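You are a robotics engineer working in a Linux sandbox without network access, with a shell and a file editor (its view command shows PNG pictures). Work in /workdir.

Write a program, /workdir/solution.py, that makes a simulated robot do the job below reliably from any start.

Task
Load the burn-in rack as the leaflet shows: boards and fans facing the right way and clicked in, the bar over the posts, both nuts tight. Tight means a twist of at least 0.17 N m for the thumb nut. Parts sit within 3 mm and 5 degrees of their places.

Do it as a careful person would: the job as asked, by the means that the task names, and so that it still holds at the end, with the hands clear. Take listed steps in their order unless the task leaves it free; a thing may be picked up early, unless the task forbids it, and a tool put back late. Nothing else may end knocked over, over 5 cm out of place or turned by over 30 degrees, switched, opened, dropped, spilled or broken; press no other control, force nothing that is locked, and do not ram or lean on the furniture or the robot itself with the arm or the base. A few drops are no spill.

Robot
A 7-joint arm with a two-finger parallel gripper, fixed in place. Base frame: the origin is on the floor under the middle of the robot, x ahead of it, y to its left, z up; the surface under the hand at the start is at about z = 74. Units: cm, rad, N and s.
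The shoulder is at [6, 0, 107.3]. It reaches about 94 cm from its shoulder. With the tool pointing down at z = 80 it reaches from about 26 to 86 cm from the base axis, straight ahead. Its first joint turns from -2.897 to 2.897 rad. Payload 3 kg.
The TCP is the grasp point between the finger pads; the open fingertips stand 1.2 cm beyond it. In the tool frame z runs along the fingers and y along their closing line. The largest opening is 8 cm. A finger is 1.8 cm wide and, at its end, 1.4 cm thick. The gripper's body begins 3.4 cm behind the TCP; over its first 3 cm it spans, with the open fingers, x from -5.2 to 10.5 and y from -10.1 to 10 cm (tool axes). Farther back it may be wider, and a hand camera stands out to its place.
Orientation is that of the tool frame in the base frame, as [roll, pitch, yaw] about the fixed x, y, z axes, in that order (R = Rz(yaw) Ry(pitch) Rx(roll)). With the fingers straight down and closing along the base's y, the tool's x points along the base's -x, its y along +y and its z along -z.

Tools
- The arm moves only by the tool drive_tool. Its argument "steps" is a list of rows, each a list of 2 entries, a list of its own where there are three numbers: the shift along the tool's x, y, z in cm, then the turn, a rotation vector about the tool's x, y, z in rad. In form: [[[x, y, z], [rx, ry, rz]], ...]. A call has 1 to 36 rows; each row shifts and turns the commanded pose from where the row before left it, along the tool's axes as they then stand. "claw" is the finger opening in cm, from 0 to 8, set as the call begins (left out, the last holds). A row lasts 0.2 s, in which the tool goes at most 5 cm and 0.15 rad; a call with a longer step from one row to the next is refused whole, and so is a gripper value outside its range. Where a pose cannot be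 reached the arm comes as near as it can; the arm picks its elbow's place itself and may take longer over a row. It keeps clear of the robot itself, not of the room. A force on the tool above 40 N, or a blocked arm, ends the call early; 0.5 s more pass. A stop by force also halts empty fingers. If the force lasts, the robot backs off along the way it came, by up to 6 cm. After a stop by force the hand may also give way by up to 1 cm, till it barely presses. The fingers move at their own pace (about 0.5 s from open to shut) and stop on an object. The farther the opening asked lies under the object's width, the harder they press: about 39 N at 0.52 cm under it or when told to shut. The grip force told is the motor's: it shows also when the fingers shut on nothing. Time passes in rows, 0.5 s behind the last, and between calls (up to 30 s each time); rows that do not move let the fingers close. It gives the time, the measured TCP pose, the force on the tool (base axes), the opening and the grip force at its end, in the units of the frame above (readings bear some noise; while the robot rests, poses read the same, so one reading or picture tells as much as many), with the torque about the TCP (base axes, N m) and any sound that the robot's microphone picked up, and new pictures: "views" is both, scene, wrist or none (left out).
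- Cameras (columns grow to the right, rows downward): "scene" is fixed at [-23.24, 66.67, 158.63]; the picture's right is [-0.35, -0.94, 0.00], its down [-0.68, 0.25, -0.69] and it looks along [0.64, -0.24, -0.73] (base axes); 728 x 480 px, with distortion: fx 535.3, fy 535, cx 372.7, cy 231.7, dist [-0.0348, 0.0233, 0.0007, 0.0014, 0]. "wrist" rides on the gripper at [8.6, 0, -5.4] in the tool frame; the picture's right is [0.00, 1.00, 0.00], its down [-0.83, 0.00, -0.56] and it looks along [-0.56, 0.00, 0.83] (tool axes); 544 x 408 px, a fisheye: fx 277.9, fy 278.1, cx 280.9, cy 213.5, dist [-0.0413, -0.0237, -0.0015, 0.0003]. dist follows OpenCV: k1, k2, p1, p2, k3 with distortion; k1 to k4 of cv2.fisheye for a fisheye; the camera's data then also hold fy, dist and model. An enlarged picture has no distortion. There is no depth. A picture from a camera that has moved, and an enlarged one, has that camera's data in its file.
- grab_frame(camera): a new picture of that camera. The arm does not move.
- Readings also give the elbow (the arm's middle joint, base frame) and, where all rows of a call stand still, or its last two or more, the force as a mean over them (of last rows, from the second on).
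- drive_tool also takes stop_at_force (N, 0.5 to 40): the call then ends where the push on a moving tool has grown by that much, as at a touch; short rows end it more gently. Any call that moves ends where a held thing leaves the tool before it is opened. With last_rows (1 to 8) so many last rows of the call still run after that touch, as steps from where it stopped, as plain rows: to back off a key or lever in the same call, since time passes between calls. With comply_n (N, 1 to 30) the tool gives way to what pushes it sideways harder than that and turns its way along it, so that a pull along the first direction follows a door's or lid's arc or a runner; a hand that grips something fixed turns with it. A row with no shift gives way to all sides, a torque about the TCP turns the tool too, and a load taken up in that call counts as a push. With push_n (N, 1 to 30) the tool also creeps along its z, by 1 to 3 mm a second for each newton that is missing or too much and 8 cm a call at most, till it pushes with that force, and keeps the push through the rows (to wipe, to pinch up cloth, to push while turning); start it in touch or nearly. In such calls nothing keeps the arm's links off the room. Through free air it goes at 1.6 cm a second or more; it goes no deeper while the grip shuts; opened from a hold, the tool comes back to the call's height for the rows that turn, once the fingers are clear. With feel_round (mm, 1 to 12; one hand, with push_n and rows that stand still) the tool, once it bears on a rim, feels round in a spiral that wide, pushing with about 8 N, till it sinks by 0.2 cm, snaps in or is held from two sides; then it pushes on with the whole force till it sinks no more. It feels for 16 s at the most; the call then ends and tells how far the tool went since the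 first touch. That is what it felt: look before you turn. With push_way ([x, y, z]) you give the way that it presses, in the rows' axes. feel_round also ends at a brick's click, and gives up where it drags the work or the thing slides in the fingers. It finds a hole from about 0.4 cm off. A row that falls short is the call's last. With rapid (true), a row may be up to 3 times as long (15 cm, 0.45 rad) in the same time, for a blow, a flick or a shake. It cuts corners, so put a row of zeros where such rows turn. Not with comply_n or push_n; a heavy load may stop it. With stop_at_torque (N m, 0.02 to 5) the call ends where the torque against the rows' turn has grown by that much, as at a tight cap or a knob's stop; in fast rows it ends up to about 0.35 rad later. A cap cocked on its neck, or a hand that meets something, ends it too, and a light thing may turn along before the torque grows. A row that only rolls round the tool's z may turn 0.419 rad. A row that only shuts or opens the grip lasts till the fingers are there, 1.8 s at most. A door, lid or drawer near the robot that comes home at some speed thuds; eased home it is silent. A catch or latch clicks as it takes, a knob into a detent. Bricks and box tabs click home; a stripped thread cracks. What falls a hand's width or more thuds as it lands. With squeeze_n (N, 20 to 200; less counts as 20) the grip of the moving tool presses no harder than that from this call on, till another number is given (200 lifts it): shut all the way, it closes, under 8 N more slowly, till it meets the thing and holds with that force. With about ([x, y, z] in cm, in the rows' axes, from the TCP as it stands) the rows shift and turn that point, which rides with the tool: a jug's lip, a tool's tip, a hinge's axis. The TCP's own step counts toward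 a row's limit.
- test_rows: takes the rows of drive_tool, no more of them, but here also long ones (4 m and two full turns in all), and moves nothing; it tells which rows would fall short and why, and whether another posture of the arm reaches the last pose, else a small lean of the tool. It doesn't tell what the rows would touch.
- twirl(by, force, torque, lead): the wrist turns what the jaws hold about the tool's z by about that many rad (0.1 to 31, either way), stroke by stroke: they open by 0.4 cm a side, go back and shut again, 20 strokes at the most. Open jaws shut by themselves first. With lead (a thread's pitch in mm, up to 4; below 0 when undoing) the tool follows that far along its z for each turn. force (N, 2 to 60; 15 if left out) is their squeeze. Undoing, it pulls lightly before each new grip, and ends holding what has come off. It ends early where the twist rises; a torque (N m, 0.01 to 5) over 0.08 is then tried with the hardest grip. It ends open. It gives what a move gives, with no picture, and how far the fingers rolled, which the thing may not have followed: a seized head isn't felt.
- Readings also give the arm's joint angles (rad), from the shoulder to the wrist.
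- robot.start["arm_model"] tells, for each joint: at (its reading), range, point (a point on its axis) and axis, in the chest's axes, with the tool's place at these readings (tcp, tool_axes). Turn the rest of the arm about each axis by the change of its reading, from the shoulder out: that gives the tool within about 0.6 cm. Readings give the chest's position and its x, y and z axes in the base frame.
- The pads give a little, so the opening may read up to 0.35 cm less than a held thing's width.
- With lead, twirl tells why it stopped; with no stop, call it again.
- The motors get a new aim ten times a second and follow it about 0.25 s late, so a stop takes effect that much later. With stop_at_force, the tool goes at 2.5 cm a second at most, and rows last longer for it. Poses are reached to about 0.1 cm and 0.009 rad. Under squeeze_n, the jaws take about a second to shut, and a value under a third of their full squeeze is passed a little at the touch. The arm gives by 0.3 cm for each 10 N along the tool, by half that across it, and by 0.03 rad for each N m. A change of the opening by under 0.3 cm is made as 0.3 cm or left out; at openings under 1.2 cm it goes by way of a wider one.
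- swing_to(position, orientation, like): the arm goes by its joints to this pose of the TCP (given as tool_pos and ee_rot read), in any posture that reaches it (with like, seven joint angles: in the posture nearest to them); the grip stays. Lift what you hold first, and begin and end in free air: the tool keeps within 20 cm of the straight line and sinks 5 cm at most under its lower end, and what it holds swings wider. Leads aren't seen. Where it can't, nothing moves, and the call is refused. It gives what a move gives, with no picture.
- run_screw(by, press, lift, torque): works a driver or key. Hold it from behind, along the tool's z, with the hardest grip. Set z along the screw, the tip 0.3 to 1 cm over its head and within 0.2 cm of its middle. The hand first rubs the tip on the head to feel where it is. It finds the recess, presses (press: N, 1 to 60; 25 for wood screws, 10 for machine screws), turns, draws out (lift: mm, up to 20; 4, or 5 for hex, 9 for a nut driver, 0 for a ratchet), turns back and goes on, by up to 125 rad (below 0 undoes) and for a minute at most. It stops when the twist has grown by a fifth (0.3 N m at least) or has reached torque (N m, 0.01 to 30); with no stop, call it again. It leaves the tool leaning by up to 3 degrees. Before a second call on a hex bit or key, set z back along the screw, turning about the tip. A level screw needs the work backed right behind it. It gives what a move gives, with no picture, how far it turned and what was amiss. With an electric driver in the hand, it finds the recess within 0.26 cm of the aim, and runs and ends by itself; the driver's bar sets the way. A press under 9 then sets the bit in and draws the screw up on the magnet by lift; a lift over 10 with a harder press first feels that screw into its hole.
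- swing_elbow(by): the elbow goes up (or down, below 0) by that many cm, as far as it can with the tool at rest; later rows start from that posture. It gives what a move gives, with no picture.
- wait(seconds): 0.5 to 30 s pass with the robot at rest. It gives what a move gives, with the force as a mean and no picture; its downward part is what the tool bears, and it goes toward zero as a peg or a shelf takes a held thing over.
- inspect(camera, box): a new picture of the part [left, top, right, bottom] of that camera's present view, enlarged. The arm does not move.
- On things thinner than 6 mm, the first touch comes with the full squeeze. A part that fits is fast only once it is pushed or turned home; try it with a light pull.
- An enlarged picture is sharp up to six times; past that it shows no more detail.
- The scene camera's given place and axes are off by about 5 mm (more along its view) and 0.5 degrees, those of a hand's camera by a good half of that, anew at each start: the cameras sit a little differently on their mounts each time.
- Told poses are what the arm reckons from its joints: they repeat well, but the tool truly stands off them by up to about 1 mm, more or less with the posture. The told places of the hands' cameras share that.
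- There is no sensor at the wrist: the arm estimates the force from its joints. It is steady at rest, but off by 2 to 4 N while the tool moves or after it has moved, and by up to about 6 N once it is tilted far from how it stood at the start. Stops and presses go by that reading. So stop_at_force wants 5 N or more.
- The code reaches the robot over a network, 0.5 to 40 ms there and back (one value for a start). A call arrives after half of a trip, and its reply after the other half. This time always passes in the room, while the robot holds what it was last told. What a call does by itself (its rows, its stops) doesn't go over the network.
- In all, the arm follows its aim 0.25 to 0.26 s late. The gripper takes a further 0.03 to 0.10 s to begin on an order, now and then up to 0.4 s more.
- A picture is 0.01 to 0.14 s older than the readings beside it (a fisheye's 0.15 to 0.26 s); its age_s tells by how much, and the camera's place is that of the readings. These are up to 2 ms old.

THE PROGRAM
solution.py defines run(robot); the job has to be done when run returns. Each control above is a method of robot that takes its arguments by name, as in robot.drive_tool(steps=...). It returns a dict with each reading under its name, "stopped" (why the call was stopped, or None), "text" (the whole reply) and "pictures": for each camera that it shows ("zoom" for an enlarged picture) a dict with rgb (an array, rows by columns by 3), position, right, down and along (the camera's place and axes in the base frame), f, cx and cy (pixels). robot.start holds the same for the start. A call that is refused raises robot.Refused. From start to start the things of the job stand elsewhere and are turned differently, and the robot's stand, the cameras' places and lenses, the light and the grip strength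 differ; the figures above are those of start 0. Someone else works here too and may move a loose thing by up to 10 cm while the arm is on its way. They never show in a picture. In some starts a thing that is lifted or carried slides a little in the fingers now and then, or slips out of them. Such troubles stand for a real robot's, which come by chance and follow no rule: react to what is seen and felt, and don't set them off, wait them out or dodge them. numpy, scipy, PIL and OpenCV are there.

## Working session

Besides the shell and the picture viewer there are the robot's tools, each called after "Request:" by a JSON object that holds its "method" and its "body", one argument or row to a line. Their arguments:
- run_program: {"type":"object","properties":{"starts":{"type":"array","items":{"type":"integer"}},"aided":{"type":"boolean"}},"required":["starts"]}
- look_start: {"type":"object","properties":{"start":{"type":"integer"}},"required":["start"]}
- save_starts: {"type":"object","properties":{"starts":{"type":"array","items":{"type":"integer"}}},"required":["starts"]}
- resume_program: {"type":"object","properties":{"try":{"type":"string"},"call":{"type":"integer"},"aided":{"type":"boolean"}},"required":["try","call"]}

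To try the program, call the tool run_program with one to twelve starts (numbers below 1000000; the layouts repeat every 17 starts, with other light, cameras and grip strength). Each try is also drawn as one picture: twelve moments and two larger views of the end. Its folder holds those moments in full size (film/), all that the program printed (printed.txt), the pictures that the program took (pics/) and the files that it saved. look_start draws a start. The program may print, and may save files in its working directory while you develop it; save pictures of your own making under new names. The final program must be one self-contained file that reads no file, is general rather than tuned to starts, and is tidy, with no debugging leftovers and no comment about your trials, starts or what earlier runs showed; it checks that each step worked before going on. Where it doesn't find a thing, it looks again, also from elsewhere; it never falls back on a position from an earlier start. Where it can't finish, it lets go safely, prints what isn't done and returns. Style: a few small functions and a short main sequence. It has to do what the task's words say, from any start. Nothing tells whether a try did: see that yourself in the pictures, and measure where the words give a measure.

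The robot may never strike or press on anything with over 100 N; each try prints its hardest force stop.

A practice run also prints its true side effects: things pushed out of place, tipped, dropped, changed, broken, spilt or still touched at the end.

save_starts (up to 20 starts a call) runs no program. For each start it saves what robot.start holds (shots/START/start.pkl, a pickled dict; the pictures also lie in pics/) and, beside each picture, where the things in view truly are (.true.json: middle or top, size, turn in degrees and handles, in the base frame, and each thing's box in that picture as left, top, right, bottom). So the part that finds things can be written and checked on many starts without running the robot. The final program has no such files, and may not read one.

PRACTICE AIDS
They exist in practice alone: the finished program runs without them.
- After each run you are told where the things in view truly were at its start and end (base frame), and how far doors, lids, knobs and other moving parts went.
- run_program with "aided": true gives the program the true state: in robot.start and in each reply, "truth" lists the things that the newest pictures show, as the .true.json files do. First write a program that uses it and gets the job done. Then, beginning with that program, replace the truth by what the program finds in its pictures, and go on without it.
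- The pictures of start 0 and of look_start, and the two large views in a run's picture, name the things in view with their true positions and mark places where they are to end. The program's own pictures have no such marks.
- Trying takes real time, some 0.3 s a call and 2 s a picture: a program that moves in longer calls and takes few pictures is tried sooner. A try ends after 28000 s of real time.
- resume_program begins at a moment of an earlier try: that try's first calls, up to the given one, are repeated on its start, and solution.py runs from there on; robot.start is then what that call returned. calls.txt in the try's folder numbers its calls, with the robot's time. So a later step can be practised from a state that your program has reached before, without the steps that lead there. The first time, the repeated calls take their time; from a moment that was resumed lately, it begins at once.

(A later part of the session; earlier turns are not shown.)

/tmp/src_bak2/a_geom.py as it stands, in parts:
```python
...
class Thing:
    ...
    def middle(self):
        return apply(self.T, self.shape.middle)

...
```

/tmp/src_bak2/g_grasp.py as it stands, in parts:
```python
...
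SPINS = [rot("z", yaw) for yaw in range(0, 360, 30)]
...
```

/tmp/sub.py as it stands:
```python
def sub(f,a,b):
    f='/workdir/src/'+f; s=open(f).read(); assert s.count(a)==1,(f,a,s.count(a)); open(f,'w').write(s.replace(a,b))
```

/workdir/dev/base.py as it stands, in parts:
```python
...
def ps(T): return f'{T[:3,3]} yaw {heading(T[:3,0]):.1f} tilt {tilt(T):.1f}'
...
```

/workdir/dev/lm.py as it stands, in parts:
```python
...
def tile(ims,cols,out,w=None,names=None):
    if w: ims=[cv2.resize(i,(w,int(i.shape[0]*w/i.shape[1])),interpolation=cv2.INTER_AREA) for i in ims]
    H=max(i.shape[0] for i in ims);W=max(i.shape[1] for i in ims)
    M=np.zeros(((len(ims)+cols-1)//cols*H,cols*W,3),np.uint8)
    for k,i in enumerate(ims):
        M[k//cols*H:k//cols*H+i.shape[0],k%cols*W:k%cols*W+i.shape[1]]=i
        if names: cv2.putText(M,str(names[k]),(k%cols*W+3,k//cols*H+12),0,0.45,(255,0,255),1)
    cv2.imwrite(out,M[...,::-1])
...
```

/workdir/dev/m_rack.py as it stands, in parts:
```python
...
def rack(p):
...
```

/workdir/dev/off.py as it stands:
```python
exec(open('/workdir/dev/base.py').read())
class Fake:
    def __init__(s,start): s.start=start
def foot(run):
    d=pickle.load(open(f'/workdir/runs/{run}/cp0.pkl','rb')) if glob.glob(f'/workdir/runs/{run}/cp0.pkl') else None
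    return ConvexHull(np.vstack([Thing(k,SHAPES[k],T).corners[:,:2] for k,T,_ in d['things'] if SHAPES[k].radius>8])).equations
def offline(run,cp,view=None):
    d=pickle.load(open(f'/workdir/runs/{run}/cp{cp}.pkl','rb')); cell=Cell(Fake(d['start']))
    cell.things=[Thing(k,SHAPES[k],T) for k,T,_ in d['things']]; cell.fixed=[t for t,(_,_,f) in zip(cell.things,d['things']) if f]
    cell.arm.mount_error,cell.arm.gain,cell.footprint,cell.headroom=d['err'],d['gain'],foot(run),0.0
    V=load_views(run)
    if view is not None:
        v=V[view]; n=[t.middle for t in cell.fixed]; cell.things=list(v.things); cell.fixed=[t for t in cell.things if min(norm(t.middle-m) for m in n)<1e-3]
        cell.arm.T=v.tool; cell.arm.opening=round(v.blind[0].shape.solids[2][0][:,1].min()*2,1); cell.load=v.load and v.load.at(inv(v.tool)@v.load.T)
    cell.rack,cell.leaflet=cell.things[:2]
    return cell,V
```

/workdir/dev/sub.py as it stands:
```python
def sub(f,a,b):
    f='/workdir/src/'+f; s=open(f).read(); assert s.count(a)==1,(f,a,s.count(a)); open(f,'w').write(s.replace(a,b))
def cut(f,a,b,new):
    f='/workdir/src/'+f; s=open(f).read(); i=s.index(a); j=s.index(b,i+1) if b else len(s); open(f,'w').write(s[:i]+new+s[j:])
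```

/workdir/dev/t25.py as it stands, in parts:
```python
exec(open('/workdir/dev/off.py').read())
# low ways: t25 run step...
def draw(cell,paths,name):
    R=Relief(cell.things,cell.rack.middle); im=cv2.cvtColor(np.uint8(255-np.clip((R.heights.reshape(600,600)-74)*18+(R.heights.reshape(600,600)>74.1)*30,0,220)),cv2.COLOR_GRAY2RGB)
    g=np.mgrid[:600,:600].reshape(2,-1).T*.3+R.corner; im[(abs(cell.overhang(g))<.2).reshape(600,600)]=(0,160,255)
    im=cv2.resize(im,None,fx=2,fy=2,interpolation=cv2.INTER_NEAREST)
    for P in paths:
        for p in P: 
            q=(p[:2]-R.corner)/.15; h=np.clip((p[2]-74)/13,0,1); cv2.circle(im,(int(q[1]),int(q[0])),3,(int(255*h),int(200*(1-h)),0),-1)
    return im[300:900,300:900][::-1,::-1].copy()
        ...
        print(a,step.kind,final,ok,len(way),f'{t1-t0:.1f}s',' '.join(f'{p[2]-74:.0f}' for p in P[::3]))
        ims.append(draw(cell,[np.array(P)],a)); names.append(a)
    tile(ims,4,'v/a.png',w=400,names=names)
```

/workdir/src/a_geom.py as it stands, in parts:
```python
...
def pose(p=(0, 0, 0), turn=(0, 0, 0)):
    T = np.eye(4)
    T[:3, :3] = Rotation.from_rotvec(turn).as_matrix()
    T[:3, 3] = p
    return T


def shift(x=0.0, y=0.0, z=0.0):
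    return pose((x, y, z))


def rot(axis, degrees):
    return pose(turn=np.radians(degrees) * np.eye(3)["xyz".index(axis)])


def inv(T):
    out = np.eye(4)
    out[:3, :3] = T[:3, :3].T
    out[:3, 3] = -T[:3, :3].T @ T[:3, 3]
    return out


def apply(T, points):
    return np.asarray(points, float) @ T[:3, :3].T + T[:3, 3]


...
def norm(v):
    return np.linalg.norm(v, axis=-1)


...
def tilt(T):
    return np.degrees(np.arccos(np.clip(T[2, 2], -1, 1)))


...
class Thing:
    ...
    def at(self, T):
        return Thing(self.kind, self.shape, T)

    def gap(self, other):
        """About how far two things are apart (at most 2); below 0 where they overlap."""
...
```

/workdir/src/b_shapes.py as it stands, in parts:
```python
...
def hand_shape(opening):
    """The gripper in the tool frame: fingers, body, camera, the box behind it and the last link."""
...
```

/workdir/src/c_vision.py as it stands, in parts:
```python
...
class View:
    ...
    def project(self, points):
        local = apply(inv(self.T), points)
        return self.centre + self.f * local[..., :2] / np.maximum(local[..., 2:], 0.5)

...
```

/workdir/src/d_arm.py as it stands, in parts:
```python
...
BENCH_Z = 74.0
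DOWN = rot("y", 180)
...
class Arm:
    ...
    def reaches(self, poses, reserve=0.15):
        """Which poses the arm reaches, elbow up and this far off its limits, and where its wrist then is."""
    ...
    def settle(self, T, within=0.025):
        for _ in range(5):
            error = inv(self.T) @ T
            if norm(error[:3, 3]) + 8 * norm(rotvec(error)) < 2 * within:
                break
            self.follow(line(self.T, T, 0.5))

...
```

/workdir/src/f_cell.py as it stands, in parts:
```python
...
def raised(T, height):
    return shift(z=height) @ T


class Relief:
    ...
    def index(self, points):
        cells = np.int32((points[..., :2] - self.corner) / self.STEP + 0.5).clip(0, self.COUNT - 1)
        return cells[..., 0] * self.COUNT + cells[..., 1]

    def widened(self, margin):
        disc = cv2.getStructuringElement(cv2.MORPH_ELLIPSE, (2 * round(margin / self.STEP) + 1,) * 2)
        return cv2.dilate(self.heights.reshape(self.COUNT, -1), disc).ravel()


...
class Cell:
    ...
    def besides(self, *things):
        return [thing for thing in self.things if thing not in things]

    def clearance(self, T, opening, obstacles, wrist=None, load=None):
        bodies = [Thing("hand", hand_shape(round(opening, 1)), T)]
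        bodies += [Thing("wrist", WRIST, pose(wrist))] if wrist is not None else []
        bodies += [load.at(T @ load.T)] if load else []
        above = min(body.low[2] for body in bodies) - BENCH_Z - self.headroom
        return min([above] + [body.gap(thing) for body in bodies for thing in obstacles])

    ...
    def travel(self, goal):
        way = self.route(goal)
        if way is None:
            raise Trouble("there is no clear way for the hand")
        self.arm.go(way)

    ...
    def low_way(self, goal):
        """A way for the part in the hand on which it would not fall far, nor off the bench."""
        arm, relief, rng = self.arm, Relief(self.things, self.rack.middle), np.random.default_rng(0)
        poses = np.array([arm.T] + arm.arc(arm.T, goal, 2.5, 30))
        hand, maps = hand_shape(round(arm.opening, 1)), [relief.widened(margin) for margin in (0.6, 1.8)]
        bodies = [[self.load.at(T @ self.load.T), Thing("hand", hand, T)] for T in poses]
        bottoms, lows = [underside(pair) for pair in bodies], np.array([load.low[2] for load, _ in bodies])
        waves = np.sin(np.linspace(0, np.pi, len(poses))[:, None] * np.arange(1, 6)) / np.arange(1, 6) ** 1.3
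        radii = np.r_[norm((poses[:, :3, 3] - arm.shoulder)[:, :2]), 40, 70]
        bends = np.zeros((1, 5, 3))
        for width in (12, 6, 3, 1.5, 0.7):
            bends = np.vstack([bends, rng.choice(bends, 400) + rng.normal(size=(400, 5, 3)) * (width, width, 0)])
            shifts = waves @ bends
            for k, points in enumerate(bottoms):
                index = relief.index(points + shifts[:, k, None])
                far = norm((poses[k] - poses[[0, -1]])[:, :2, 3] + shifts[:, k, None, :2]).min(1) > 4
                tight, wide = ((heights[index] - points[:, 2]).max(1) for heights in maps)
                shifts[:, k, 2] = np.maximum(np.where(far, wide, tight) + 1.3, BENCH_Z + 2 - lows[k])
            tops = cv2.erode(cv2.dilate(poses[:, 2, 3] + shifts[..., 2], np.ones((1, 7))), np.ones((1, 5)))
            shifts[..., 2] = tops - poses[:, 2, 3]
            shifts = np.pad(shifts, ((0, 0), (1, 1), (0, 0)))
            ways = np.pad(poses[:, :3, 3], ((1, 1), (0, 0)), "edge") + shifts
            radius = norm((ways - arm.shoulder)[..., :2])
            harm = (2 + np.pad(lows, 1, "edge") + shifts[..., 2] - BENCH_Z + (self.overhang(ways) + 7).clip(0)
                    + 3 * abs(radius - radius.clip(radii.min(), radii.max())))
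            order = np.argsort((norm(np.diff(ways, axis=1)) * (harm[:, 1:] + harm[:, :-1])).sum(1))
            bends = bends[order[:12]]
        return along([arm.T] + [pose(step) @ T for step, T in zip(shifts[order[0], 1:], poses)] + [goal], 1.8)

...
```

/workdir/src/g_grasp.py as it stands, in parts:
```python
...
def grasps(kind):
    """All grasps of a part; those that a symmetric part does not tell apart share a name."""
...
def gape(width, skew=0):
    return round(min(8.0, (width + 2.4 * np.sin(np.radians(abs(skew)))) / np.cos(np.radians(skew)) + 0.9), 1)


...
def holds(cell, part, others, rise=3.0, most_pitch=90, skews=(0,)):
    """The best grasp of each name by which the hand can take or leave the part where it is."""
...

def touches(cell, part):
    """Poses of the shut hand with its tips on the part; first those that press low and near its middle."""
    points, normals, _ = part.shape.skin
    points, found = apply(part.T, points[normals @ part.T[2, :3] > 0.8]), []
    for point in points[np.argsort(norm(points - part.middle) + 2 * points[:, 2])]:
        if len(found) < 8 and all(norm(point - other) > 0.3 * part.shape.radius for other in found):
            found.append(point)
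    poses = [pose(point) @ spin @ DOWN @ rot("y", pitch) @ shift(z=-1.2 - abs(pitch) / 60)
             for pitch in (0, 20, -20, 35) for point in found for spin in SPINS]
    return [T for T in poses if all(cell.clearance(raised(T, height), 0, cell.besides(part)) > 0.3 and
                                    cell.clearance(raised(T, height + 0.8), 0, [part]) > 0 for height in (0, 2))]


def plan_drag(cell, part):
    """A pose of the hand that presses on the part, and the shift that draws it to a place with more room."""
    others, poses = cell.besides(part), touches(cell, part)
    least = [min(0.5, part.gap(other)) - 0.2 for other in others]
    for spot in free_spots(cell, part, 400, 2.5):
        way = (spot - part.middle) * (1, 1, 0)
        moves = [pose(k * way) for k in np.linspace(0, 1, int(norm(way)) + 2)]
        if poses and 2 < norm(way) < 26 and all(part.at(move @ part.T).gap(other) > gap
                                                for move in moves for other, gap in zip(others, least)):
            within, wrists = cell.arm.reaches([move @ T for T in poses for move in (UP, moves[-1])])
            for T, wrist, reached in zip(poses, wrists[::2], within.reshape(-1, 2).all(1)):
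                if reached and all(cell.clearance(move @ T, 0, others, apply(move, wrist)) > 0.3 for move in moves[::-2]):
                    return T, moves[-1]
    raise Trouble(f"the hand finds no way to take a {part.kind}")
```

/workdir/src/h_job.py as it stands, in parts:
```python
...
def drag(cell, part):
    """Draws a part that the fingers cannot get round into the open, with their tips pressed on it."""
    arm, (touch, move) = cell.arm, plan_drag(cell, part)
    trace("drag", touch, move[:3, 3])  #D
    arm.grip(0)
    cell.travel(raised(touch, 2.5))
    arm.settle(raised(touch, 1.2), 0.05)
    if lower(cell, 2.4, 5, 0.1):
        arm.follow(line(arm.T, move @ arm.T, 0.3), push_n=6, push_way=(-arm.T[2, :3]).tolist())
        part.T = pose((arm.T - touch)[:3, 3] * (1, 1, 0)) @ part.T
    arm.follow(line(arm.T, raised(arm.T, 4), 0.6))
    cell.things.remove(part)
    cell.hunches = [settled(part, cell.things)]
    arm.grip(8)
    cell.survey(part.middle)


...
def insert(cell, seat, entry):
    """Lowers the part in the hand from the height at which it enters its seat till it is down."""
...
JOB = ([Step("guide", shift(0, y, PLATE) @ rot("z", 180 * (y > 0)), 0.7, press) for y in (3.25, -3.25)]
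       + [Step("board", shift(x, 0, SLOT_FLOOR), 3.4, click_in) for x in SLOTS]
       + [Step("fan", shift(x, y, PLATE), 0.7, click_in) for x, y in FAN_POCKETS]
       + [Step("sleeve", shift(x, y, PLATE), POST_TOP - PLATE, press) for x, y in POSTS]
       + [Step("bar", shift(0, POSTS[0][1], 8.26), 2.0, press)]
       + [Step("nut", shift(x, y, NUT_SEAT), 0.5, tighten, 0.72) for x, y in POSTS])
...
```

View /workdir/v/a.png

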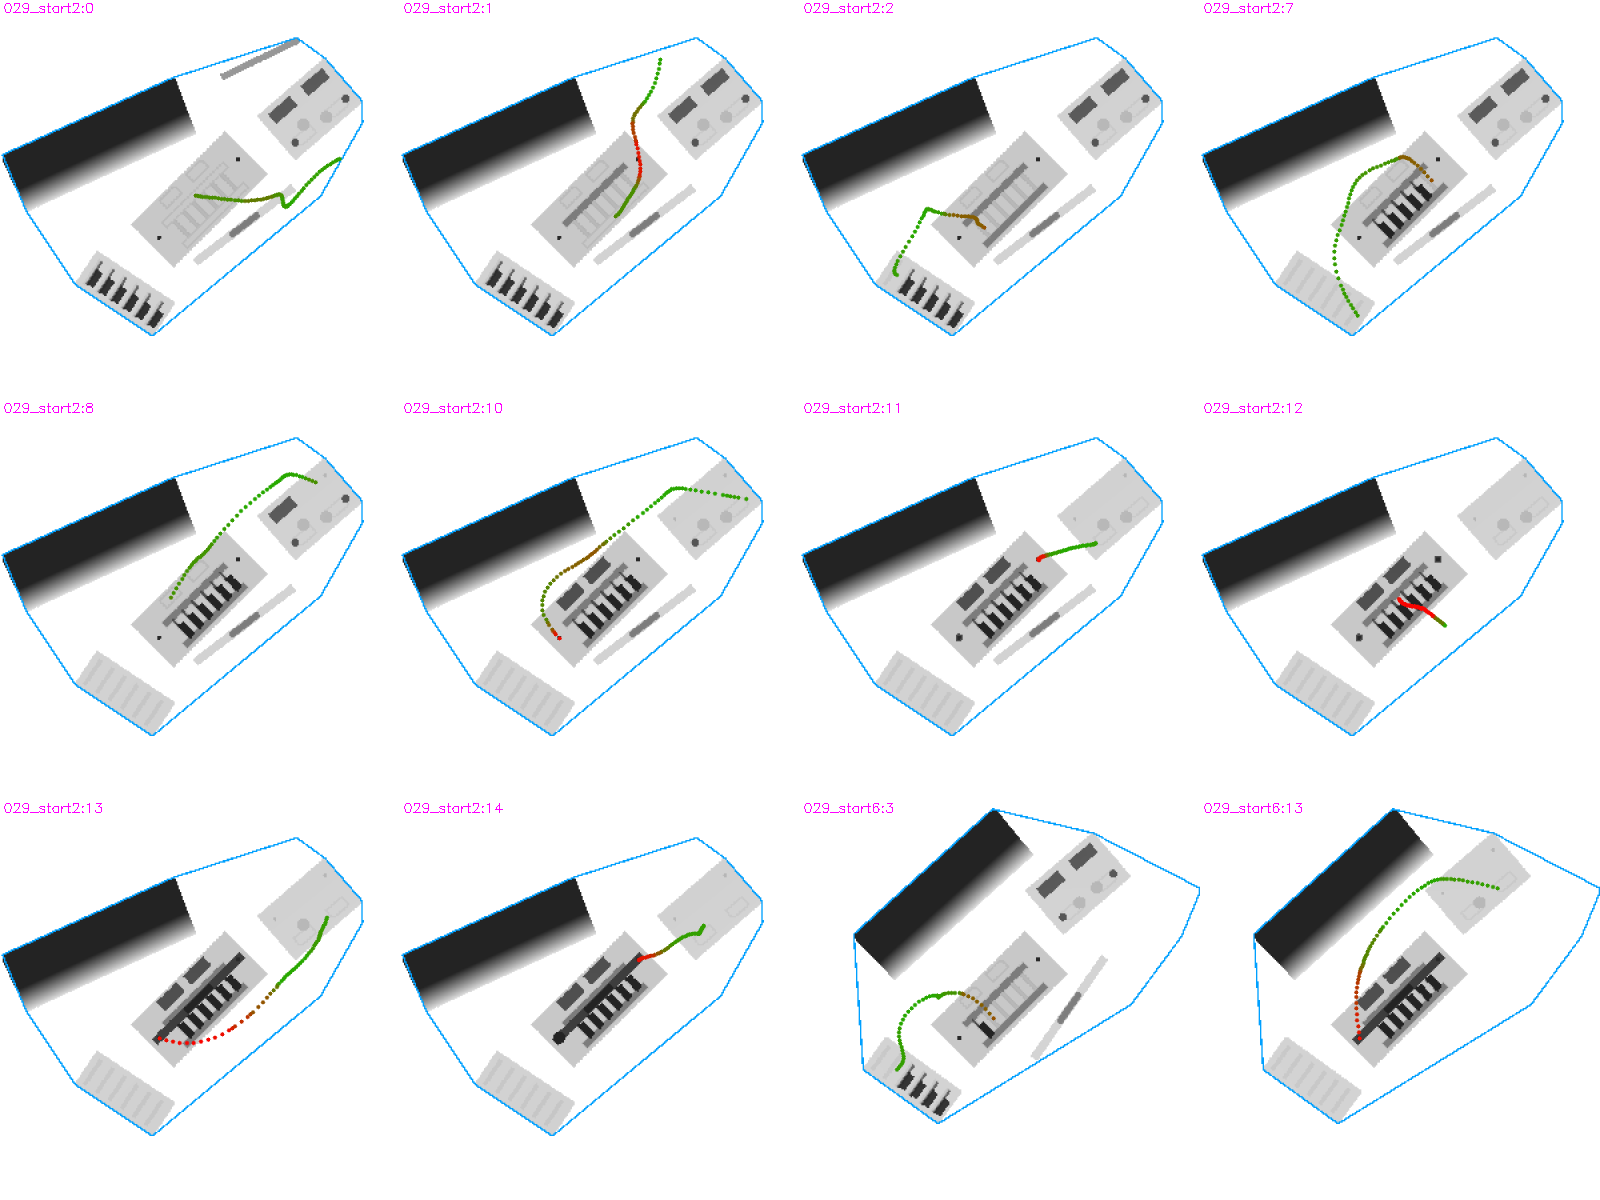

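```bash
cd /workdir && cat > /tmp/e.py <<'E'
import sys; sys.path.insert(0,'/workdir/dev')
from sub import *
sub('f_cell.py','''        hand, maps = hand_shape(round(arm.opening, 1)), [relief.widened(margin) for margin in (0.6, 1.8)]
''','''        hand, (*maps, crowd) = hand_shape(round(arm.opening, 1)), map(relief.widened, (0.6, 1.8, 3.6))
''')
sub('f_cell.py','''                    + 3 * abs(radius - radius.clip(radii.min(), radii.max())))''','''                    + 3 * abs(radius - radius.clip(radii.min(), radii.max()))
                    + (crowd[relief.index(ways)] - BENCH_Z) * 3 / self.load.shape.radius)''')
E
python /tmp/e.py; cat >> dev/t25.py <<'E'
E
sed -i 's/^        ims.append(draw/        if not ok: W,wr=cell.arm.reaches(way,0.03); print("  leeway",cell.leeway(goal),[(k,bool(W[k]),round(float(c),2),min(cell.things,key=lambda t:cell.clearance(T,cell.arm.opening,[t],wr[k],cell.load)).kind) for k,T in enumerate(way) for c in [cell.clearance(T,cell.arm.opening,cell.things,wr[k],cell.load)] if c<=cell.leeway(goal) or not W[k]][:6])\n&/' dev/t25.py; python dev/t25.py 029_start2:{1,11,13} 029_start6:{0,1,4,9,10,11,13} 029_start13:{0,1,8,10,13,14}
```

```text
029_start2:1 guide True True 63 1.4s 2 2 2 2 2 2 2 2 2 2 3 7 10 12 12 10 6 5 4 4 4
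029_start2:11 sleeve True True 62 1.1s 3 3 2 2 2 2 2 2 2 2 2 2 2 2 2 2 2 4 6 10 12
029_start2:13 nut True True 72 1.2s 3 3 3 3 3 3 2 2 2 2 2 2 4 5 7 8 8 8 8 7 7 7 10 12
029_start6:0 guide True True 89 1.8s 2 2 2 3 3 4 5 5 5 4 4 4 4 4 4 4 4 4 4 4 4 4 4 4 4 4 4 4 4 4
029_start6:1 guide True True 77 1.6s 2 2 2 2 2 2 2 2 2 2 2 2 2 2 2 3 3 4 5 5 5 5 5 5 4 4
029_start6:4 board True True 55 1.1s 3 3 3 3 3 3 3 2 2 2 3 3 3 3 7 7 7 7 8
029_start6:9 fan True True 46 0.9s 4 4 4 4 4 4 4 2 2 2 3 3 3 3 3 4
029_start6:10 sleeve True True 58 1.1s 3 2 2 2 2 2 2 2 2 2 2 2 2 2 3 6 8 12 12 12
029_start6:11 sleeve True True 63 1.1s 3 3 2 2 2 2 2 2 2 2 2 2 2 2 2 2 2 2 5 8 12
029_start6:13 nut True True 66 1.6s 3 3 3 3 3 3 3 3 4 4 4 4 4 4 4 4 6 6 9 9 10 12
029_start13:0 guide True True 58 1.5s 2 2 2 2 2 2 2 4 5 5 5 5 4 4 4 4 4 4 4 4
029_start13:1 guide True True 77 2.4s 2 2 2 2 2 2 2 2 2 2 2 2 3 3 3 3 3 4 4 5 5 5 4 4 4 4
029_start13:8 fan False True 80 2.9s 4 4 3 3 3 3 3 3 3 4 4 4 4 4 2 2 2 2 2 2 2 2 2 2 2 2 2
029_start13:10 sleeve True True 60 1.1s 3 3 3 3 3 3 3 2 2 2 2 2 2 2 3 3 3 5 8 12
029_start13:13 nut False True 50 1.1s 3 3 3 2 2 2 2 2 2 2 2 2 2 2 2 2 2
029_start13:14 nut True True 40 0.8s 3 5 5 6 7 10 10 11 11 11 12 12 12 12
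```

View /workdir/v/a.png

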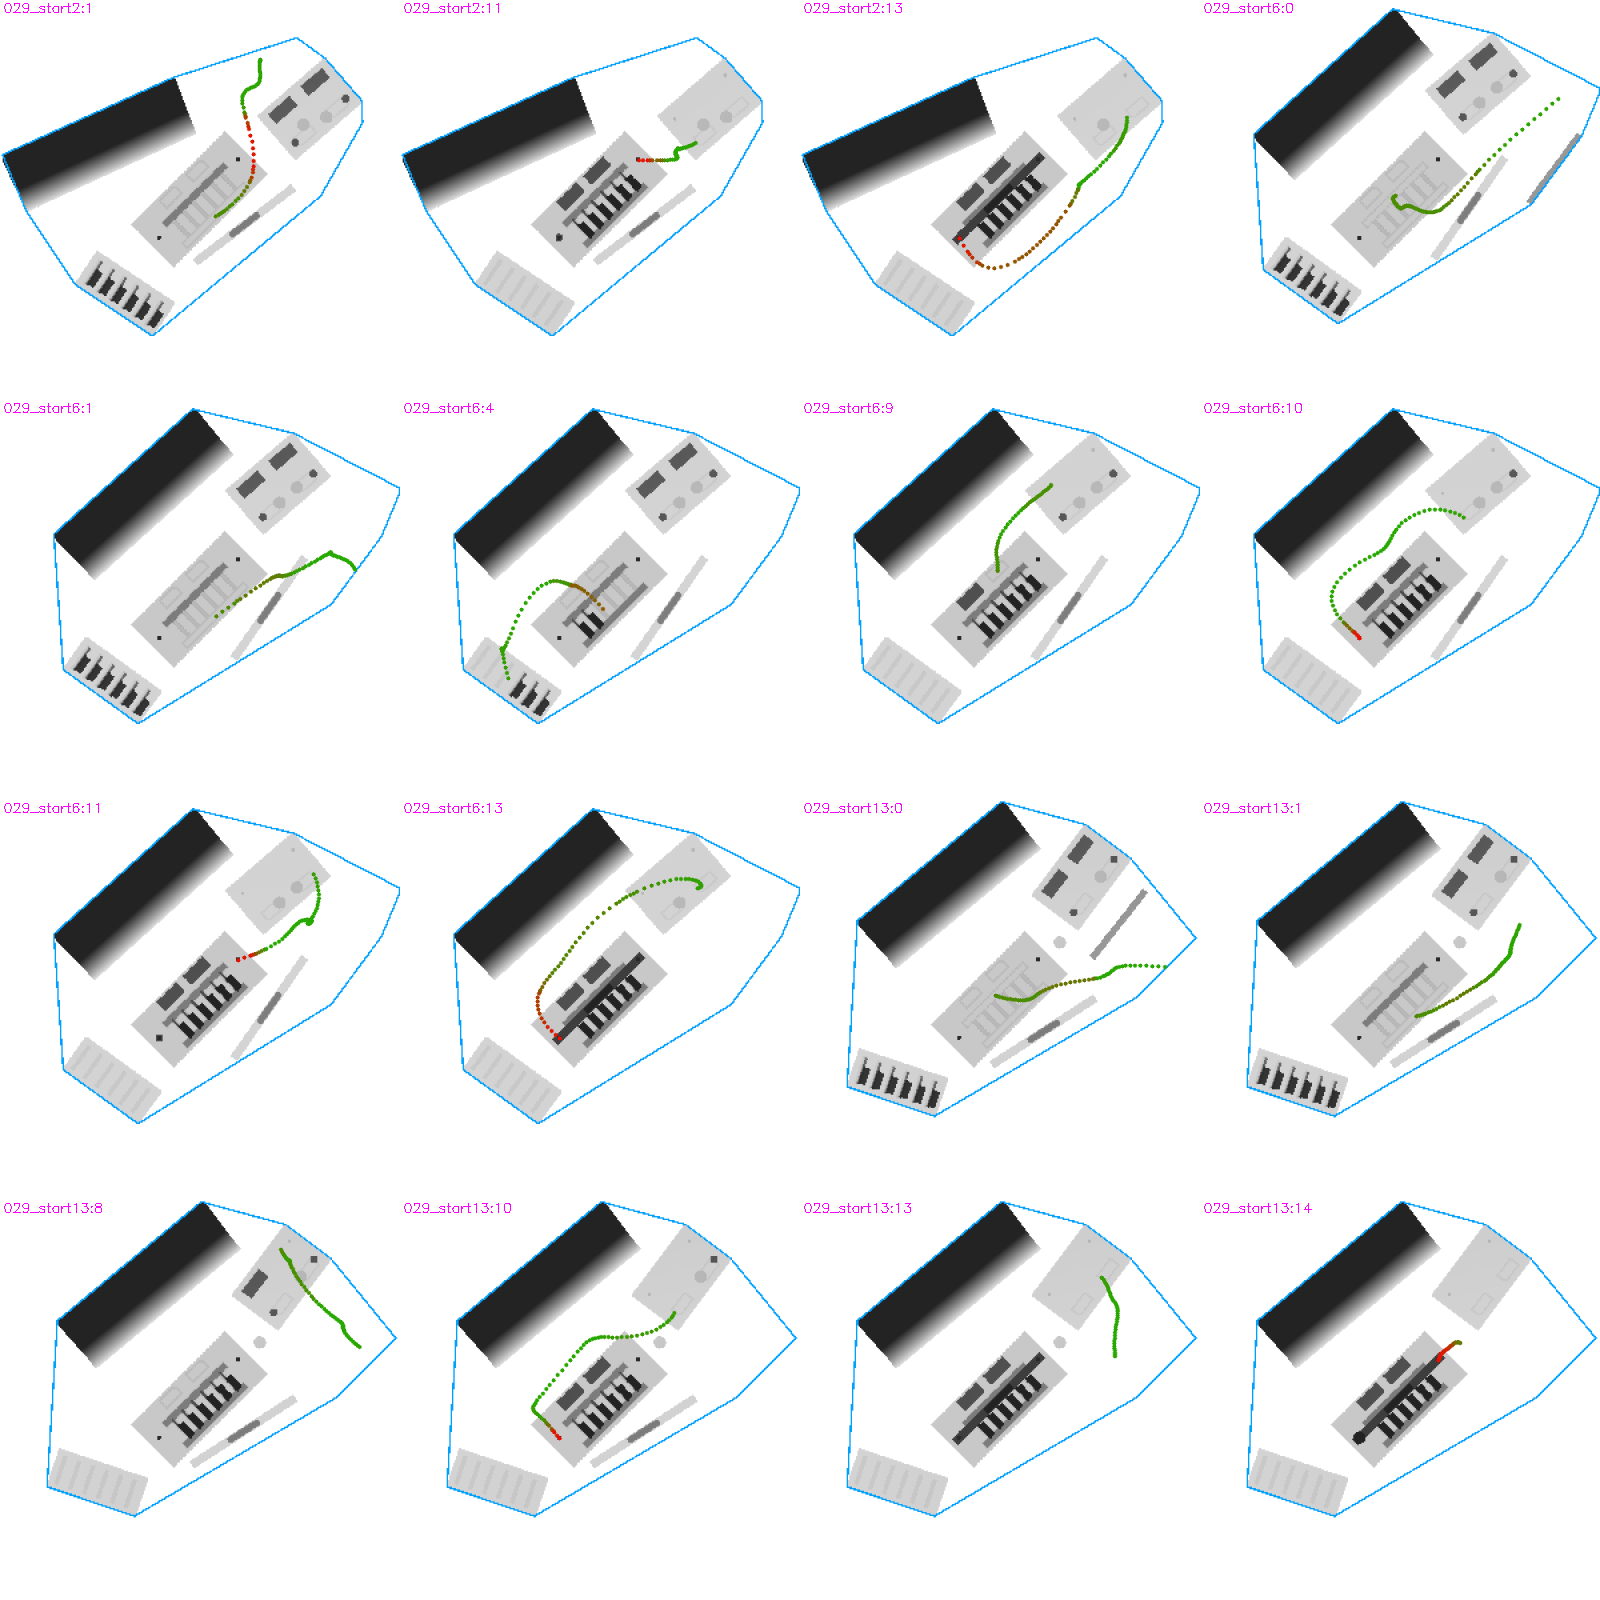

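```bash
cd /workdir && cat > dev/t26.py <<'E'
exec(open('/workdir/dev/t25.py').read().split("if __name__")[0])
ims=[];names=[]
for a in sys.argv[1:]:
    run,cp,vi=a.split(':'); cell,V=offline(run,int(cp),int(vi)+1); v=V[int(vi)]; step=JOB[int(cp)]; cell.load=None
    part=min((t for t in cell.besides(*cell.fixed) if t.kind==step.kind),key=lambda t:norm(v.project(t.middle)-v.size/2))
    t0=time.time(); here=holds(cell,part,cell.besides(part),skews=(0,-20,20,-40,40) if 60<tilt(part.T)<120 else (0,)); t1=time.time()
    try:
        T,move=plan_drag(cell,part); p2=part.at(move@part.T); after=holds(cell,p2,cell.besides(part),skews=(0,-20,20,-40,40) if 60<tilt(part.T)<120 else (0,))
        msg=f'drag {move[:2,3]} lean {tilt(T@DOWN):.0f} at {apply(inv(part.T),T[:3,3])} then {len(after)}'; P=[np.linspace(T[:3,3],(move@T)[:3,3],12)]
    except Trouble as t: msg=str(t); P=[]
    print(a,'holds',list(here)[:3],f'{t1-t0:.0f}s',msg,f'{time.time()-t1:.0f}s'); ims.append(draw(cell,P,a)); names.append(a)
tile(ims,4,'v/a.png',w=400,names=names)
E
python dev/t26.py 030_start18:2:41 030_start20:2:73 030_start20:5:168 030_start21:3:100 030_start21:3:178 030_start27:7:112 030_start33:5:162 030_start33:7:218 030_start26:12:208; grep -E "magazine" runs/030_start27/log.txt | cut -c1-200 | sed -E 's/(board|guide|fan|nut|sleeve|bar)<[^>]*>//g' | head -5;  grep -E "size_up board" runs/030_start27/log.txt | cut -c1-130 | head -7
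```

```text
030_start18:2:41 holds [(11, 1, 0), (11, 1, 7)] 4s drag [ -4.15 -11.65] lean 0 at [-1.25 -1.64  5.57] then 18 6s
030_start20:2:73 holds [(10, -1, 7), (10, -1, 15), (10, -1, 25)] 2s drag [ 5.38 -3.35] lean 0 at [-1.28  0.02  4.56] then 28 2s
030_start20:5:168 holds [(10, -1, 7), (10, -1, 15), (10, -1, 25)] 2s drag [ 5.39 -3.37] lean 0 at [-1.28  0.02  4.55] then 30 3s
030_start21:3:100 holds [] 1s drag [-5.94 14.4 ] lean 0 at [-1.26  0.31  6.49] then 0 4s
030_start21:3:178 holds [] 2s the hand finds no way to take a board 1s
030_start27:7:112 holds [] 1s drag [ 2.04 -6.46] lean 0 at [-1.21 -0.55  5.16] then 9 2s
030_start33:5:162 holds [] 2s the hand finds no way to take a board 3s
030_start33:7:218 holds [] 2s the hand finds no way to take a board 2s
030_start26:12:208 holds [] 2s drag [ 14.18 -20.46] lean 20 at [-0.18  0.35  7.04] then 38 3s
64s c40 v14 search full magazine [0.82@24,46/0 0.38@24,46/2]
264s c40 v14 surveyed [magazine<[24.3  45.78 74.58] yaw -168.5 tilt 0.4>   board<[22.17 45.38 79.22] yaw -16
840s c514 v104 shifted magazine<[24.3  45.78 74.58] yaw -168.5 tilt 0.4> magazine<[24.41 45.5  74.7 ] yaw -169.0 tilt 0.2> 0.78
2689s c894 v204 shifted magazine<[24.41 45.5  74.7 ] yaw -169.0 tilt 0.2> magazine<[24.82 45.42 74.87] yaw -169.8 tilt 1.0> 0.77
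3203s c967 v225 shifted magazine<[24.82 45.42 74.87] yaw -169.8 tilt 1.0> magazine<[24.52 45.52 74.67] yaw -169.0 tilt 0.6> 0.84
536s c226 v49 size_up board<[31.91 47.3  79.36] yaw -168.9 tilt 3.2> [0.89] [ 0.03 -0.05  0.12]
590s c280 v59 size_up board<[28.71 46.61 79.39] yaw -169.0 tilt 3.3> [0.87] [ 0.07 -0.08  0.16]
639s c327 v69 size_up board<[25.48 45.91 79.4 ] yaw -169.2 tilt 3.3> [0.88] [ 0.07 -0.12  0.18]
698s c379 v79 size_up board<[22.26 45.26 79.41] yaw -169.2 tilt 3.3> [0.88] [ 0.09 -0.12  0.2 ]
755s c432 v89 size_up board<[19.07 44.59 79.44] yaw -169.2 tilt 3.5> [0.85] [ 0.13 -0.13  0.24]
810s c484 v99 size_up board<[15.89 43.85 79.4 ] yaw -169.1 tilt 3.6> [0.91] [ 0.19 -0.21  0.2 ]
860s c522 v106 size_up board<[11.67 43.02 74.92] yaw 12.1 tilt 93.4> [0.90] [-0.03 -0.04 -0.02]
```

View /workdir/v/a.png

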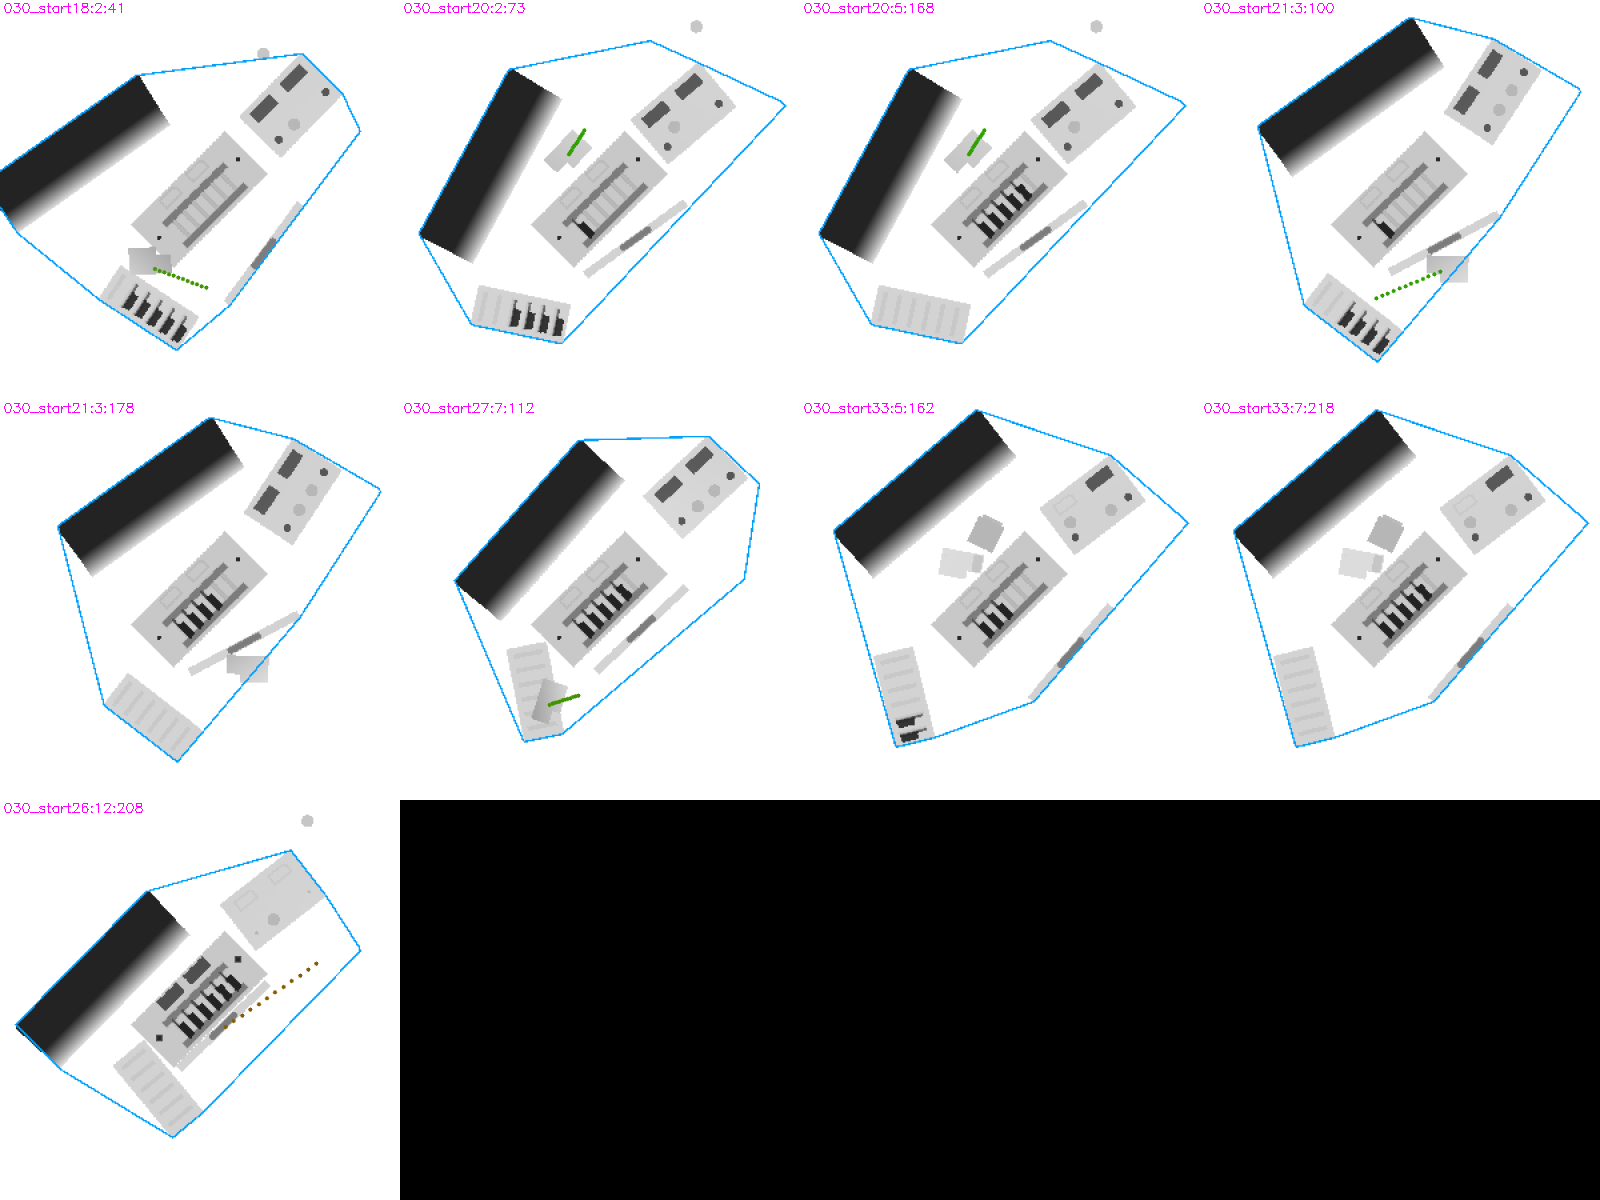

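```bash
cd /workdir && cat > /tmp/e.py <<'E'
import sys; sys.path.insert(0,'/workdir/dev')
from sub import *
cut('g_grasp.py','def touches','def plan_drag','''def touches(cell, part):
    """Poses of the shut hand with its tips just over the part; first those that are low and near its middle."""
    points, normals, _ = part.shape.skin
    points, found = apply(part.T, points[normals @ part.T[2, :3] > 0.8]), []
    for point in points[np.argsort(norm(points - part.middle) + 2 * points[:, 2])]:
        if len(found) < 8 and all(norm(point - other) > 0.3 * part.shape.radius for other in found):
            found.append(point)
    poses = [raised(pose(point), 1.7 + abs(pitch) / 100) @ spin @ DOWN @ rot("y", pitch) @ shift(x=np.sin(np.radians(pitch)))
             for pitch in (0, 20, -20, 35) for point in found for spin in SPINS]
    return [T for T in poses if all(cell.clearance(raised(T, height), 0, cell.things) > 0.1 for height in (0, 2))]


''')
sub('g_grasp.py','''                if reached and all(cell.clearance(move @ T, 0, others, apply(move, wrist)) > 0.3 for move in moves[::-2]):''','''                if reached and all(cell.clearance(move @ T, 0, others, apply(move, wrist)) > 0.4 for move in moves[::-2]):''')
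sub('h_job.py','''    cell.travel(raised(touch, 2.5))
    arm.settle(raised(touch, 1.2), 0.05)
''','''    cell.travel(raised(touch, 2))
    arm.settle(raised(touch, 0.7), 0.05)
''')
E
python /tmp/e.py; cat > dev/t27.py <<'E'
exec(open('/workdir/dev/off.py').read())
for a in sys.argv[1:]:
    run,cp,vi=a.split(':'); cell,V=offline(run,int(cp),int(vi)+1); v=V[int(vi)]; step=JOB[int(cp)]; cell.load=None
    part=min((t for t in cell.besides(*cell.fixed) if t.kind==step.kind),key=lambda t:norm(v.project(t.middle)-v.size/2))
    print(a,ps(part.T),'radius',norm((part.middle-cell.arm.shoulder)[:2]),cell.arm.shoulder)
    G=[g for g in grasps(part.kind) if part.T[2,:3]@g.T[:3,2]<-0.55 and abs(part.T[2,:3]@g.T[:3,1])<0.45]
    ok,wr=cell.arm.reaches([part.T@g.T for g in G]); C=Counter()
    for g,o,w in zip(G,ok,wr):
        T=part.T@g.T; gaps={t.kind:Thing('h',hand_shape(gape(g.width)),T).gap(t) for t in cell.besides(part)}; gaps['bench']=cell.clearance(T,gape(g.width),[]); k=min(gaps,key=gaps.get)
        C[(g.name[0],bool(o),k if gaps[k]<.12 else 'free')]+=1
    print(sorted(C.items()))
    P=touches(cell,part); print('touches',len(P),cell.arm.reaches(P)[0].sum() if P else 0, [(t.kind,round(float(part.gap(t)),2)) for t in cell.besides(part) if part.gap(t)<1])
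E
python dev/t27.py 030_start21:3:178 030_start33:5:162 030_start27:7:112; python dev/t26.py 030_start21:3:178 030_start33:5:162 030_start33:7:218 030_start26:12:208
```

```text
030_start21:3:178 [29.75 22.94 74.55] yaw 37.0 tilt 83.0 radius 36.53512560113902 [  5.99  -0.01 107.31]
[((0, True, 'bar'), 1), ((0, True, 'bench'), 2), ((0, True, 'guide'), 1), ((1, True, 'bar'), 2), ((1, True, 'bench'), 2), ((2, True, 'bench'), 3), ((2, True, 'guide'), 1), ((4, True, 'bar'), 10), ((4, True, 'bench'), 3), ((4, True, 'guide'), 1), ((9, False, 'bar'), 4), ((9, False, 'bench'), 6), ((9, True, 'bar'), 9), ((9, True, 'bench'), 1), ((10, False, 'bench'), 13), ((10, True, 'bar'), 3), ((10, True, 'bench'), 6), ((11, False, 'bench'), 4), ((11, True, 'bar'), 3), ((11, True, 'bench'), 5)]
touches 265 138 [('bar', 0.02), ('board', -0.02)]
030_start33:5:162 [53.83 65.5  74.19] yaw 64.9 tilt 89.7 radius 76.96844075885474 [  5.99   0.01 107.3 ]
[((0, False, 'bench'), 1), ((0, False, 'board'), 1), ((0, False, 'rack'), 1), ((0, True, 'bench'), 1), ((1, False, 'bench'), 1), ((1, False, 'board'), 1), ((1, False, 'rack'), 1), ((1, True, 'bench'), 1), ((2, False, 'bench'), 1), ((2, False, 'board'), 1), ((2, False, 'rack'), 1), ((2, True, 'bench'), 1), ((3, False, 'bench'), 1), ((3, False, 'board'), 5), ((3, False, 'rack'), 2), ((3, True, 'bench'), 1), ((3, True, 'board'), 3), ((3, True, 'rack'), 2), ((7, True, 'rack'), 6), ((8, False, 'bench'), 15), ((8, False, 'board'), 1), ((8, True, 'bench'), 5), ((8, True, 'rack'), 1)]
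touches 182 81 [('rack', 0.39)]
030_start27:7:112 [26.35 40.96 75.41] yaw 94.1 tilt 82.6 radius 45.3686671602315 [  6.01  -0.01 107.29]
[((0, False, 'bench'), 2), ((0, True, 'magazine'), 2), ((1, False, 'bench'), 2), ((1, True, 'magazine'), 2), ((2, False, 'bench'), 2), ((2, True, 'bench'), 1), ((2, True, 'magazine'), 1), ((4, False, 'bench'), 3), ((4, False, 'magazine'), 4), ((4, True, 'magazine'), 7), ((9, False, 'bench'), 11), ((9, True, 'bench'), 8), ((9, True, 'rack'), 1), ((10, False, 'bench'), 10), ((10, True, 'bench'), 10), ((10, True, 'guide'), 1), ((10, True, 'rack'), 1), ((11, False, 'bench'), 5), ((11, True, 'bench'), 7)]
touches 293 201 [('magazine', -0.02)]
030_start21:3:178 holds [] 2s the hand finds no way to take a board 3s
030_start33:5:162 holds [] 2s drag [-8.96 13.02] lean 20 at [ 2.1  -0.51  4.74] then 5 4s
030_start33:7:218 holds [] 2s drag [-8.95 13.02] lean 20 at [ 2.1  -0.51  4.73] then 6 4s
030_start26:12:208 holds [] 1s the hand finds no way to take a bar 7s
```

```bash
cd /workdir && cat > /tmp/e.py <<'E'
import sys; sys.path.insert(0,'/workdir/dev')
from sub import *
sub('g_grasp.py',' @ rot("y", pitch) @ shift(x=np.sin(np.radians(pitch)))',' @ rot("y", pitch)')
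E
python /tmp/e.py; cat > dev/t28.py <<'E'
exec(open('/workdir/dev/off.py').read())
cell,V=offline('030_start26',12,209); cell.load=None
part=[t for t in cell.things if t.kind=='bar'][0]
P=touches(cell,part); ok=cell.arm.reaches(P)[0]
print(Counter((tuple(apply(inv(part.T),T[:3,3]).round(0).tolist()),round(tilt(T@DOWN)),bool(o),round(float(cell.clearance(T,0,cell.besides(part))),1)) for T,o in zip(P,ok)))
print([(t.kind,round(float(part.gap(t)),2)) for t in cell.besides(part) if part.gap(t)<2], apply(inv(cell.rack.T),part.middle))
E
python dev/t28.py | cut -c1-1500; python dev/t26.py 030_start26:12:208 030_start33:5:162
```

```text
Counter({((-0.0, -0.0, 7.0), 20, True, 0.2): 4, ((-0.0, -0.0, 8.0), 35, False, 0.9): 2, ((10.0, -0.0, 3.0), 20, False, 0.2): 1, ((-10.0, -0.0, 3.0), 20, False, 0.3): 1})
[('rack', 0.33), ('magazine', 1.98), ('guide', 1.38)] [-0.37 -6.18  2.81]
030_start26:12:208 holds [] 1s drag [ 14.18 -20.46] lean 20 at [-0.31 -0.16  7.5 ] then 38 3s
030_start33:5:162 holds [] 3s drag [-8.96 13.02] lean 20 at [ 1.98 -0.26  4.95] then 5 4s
```

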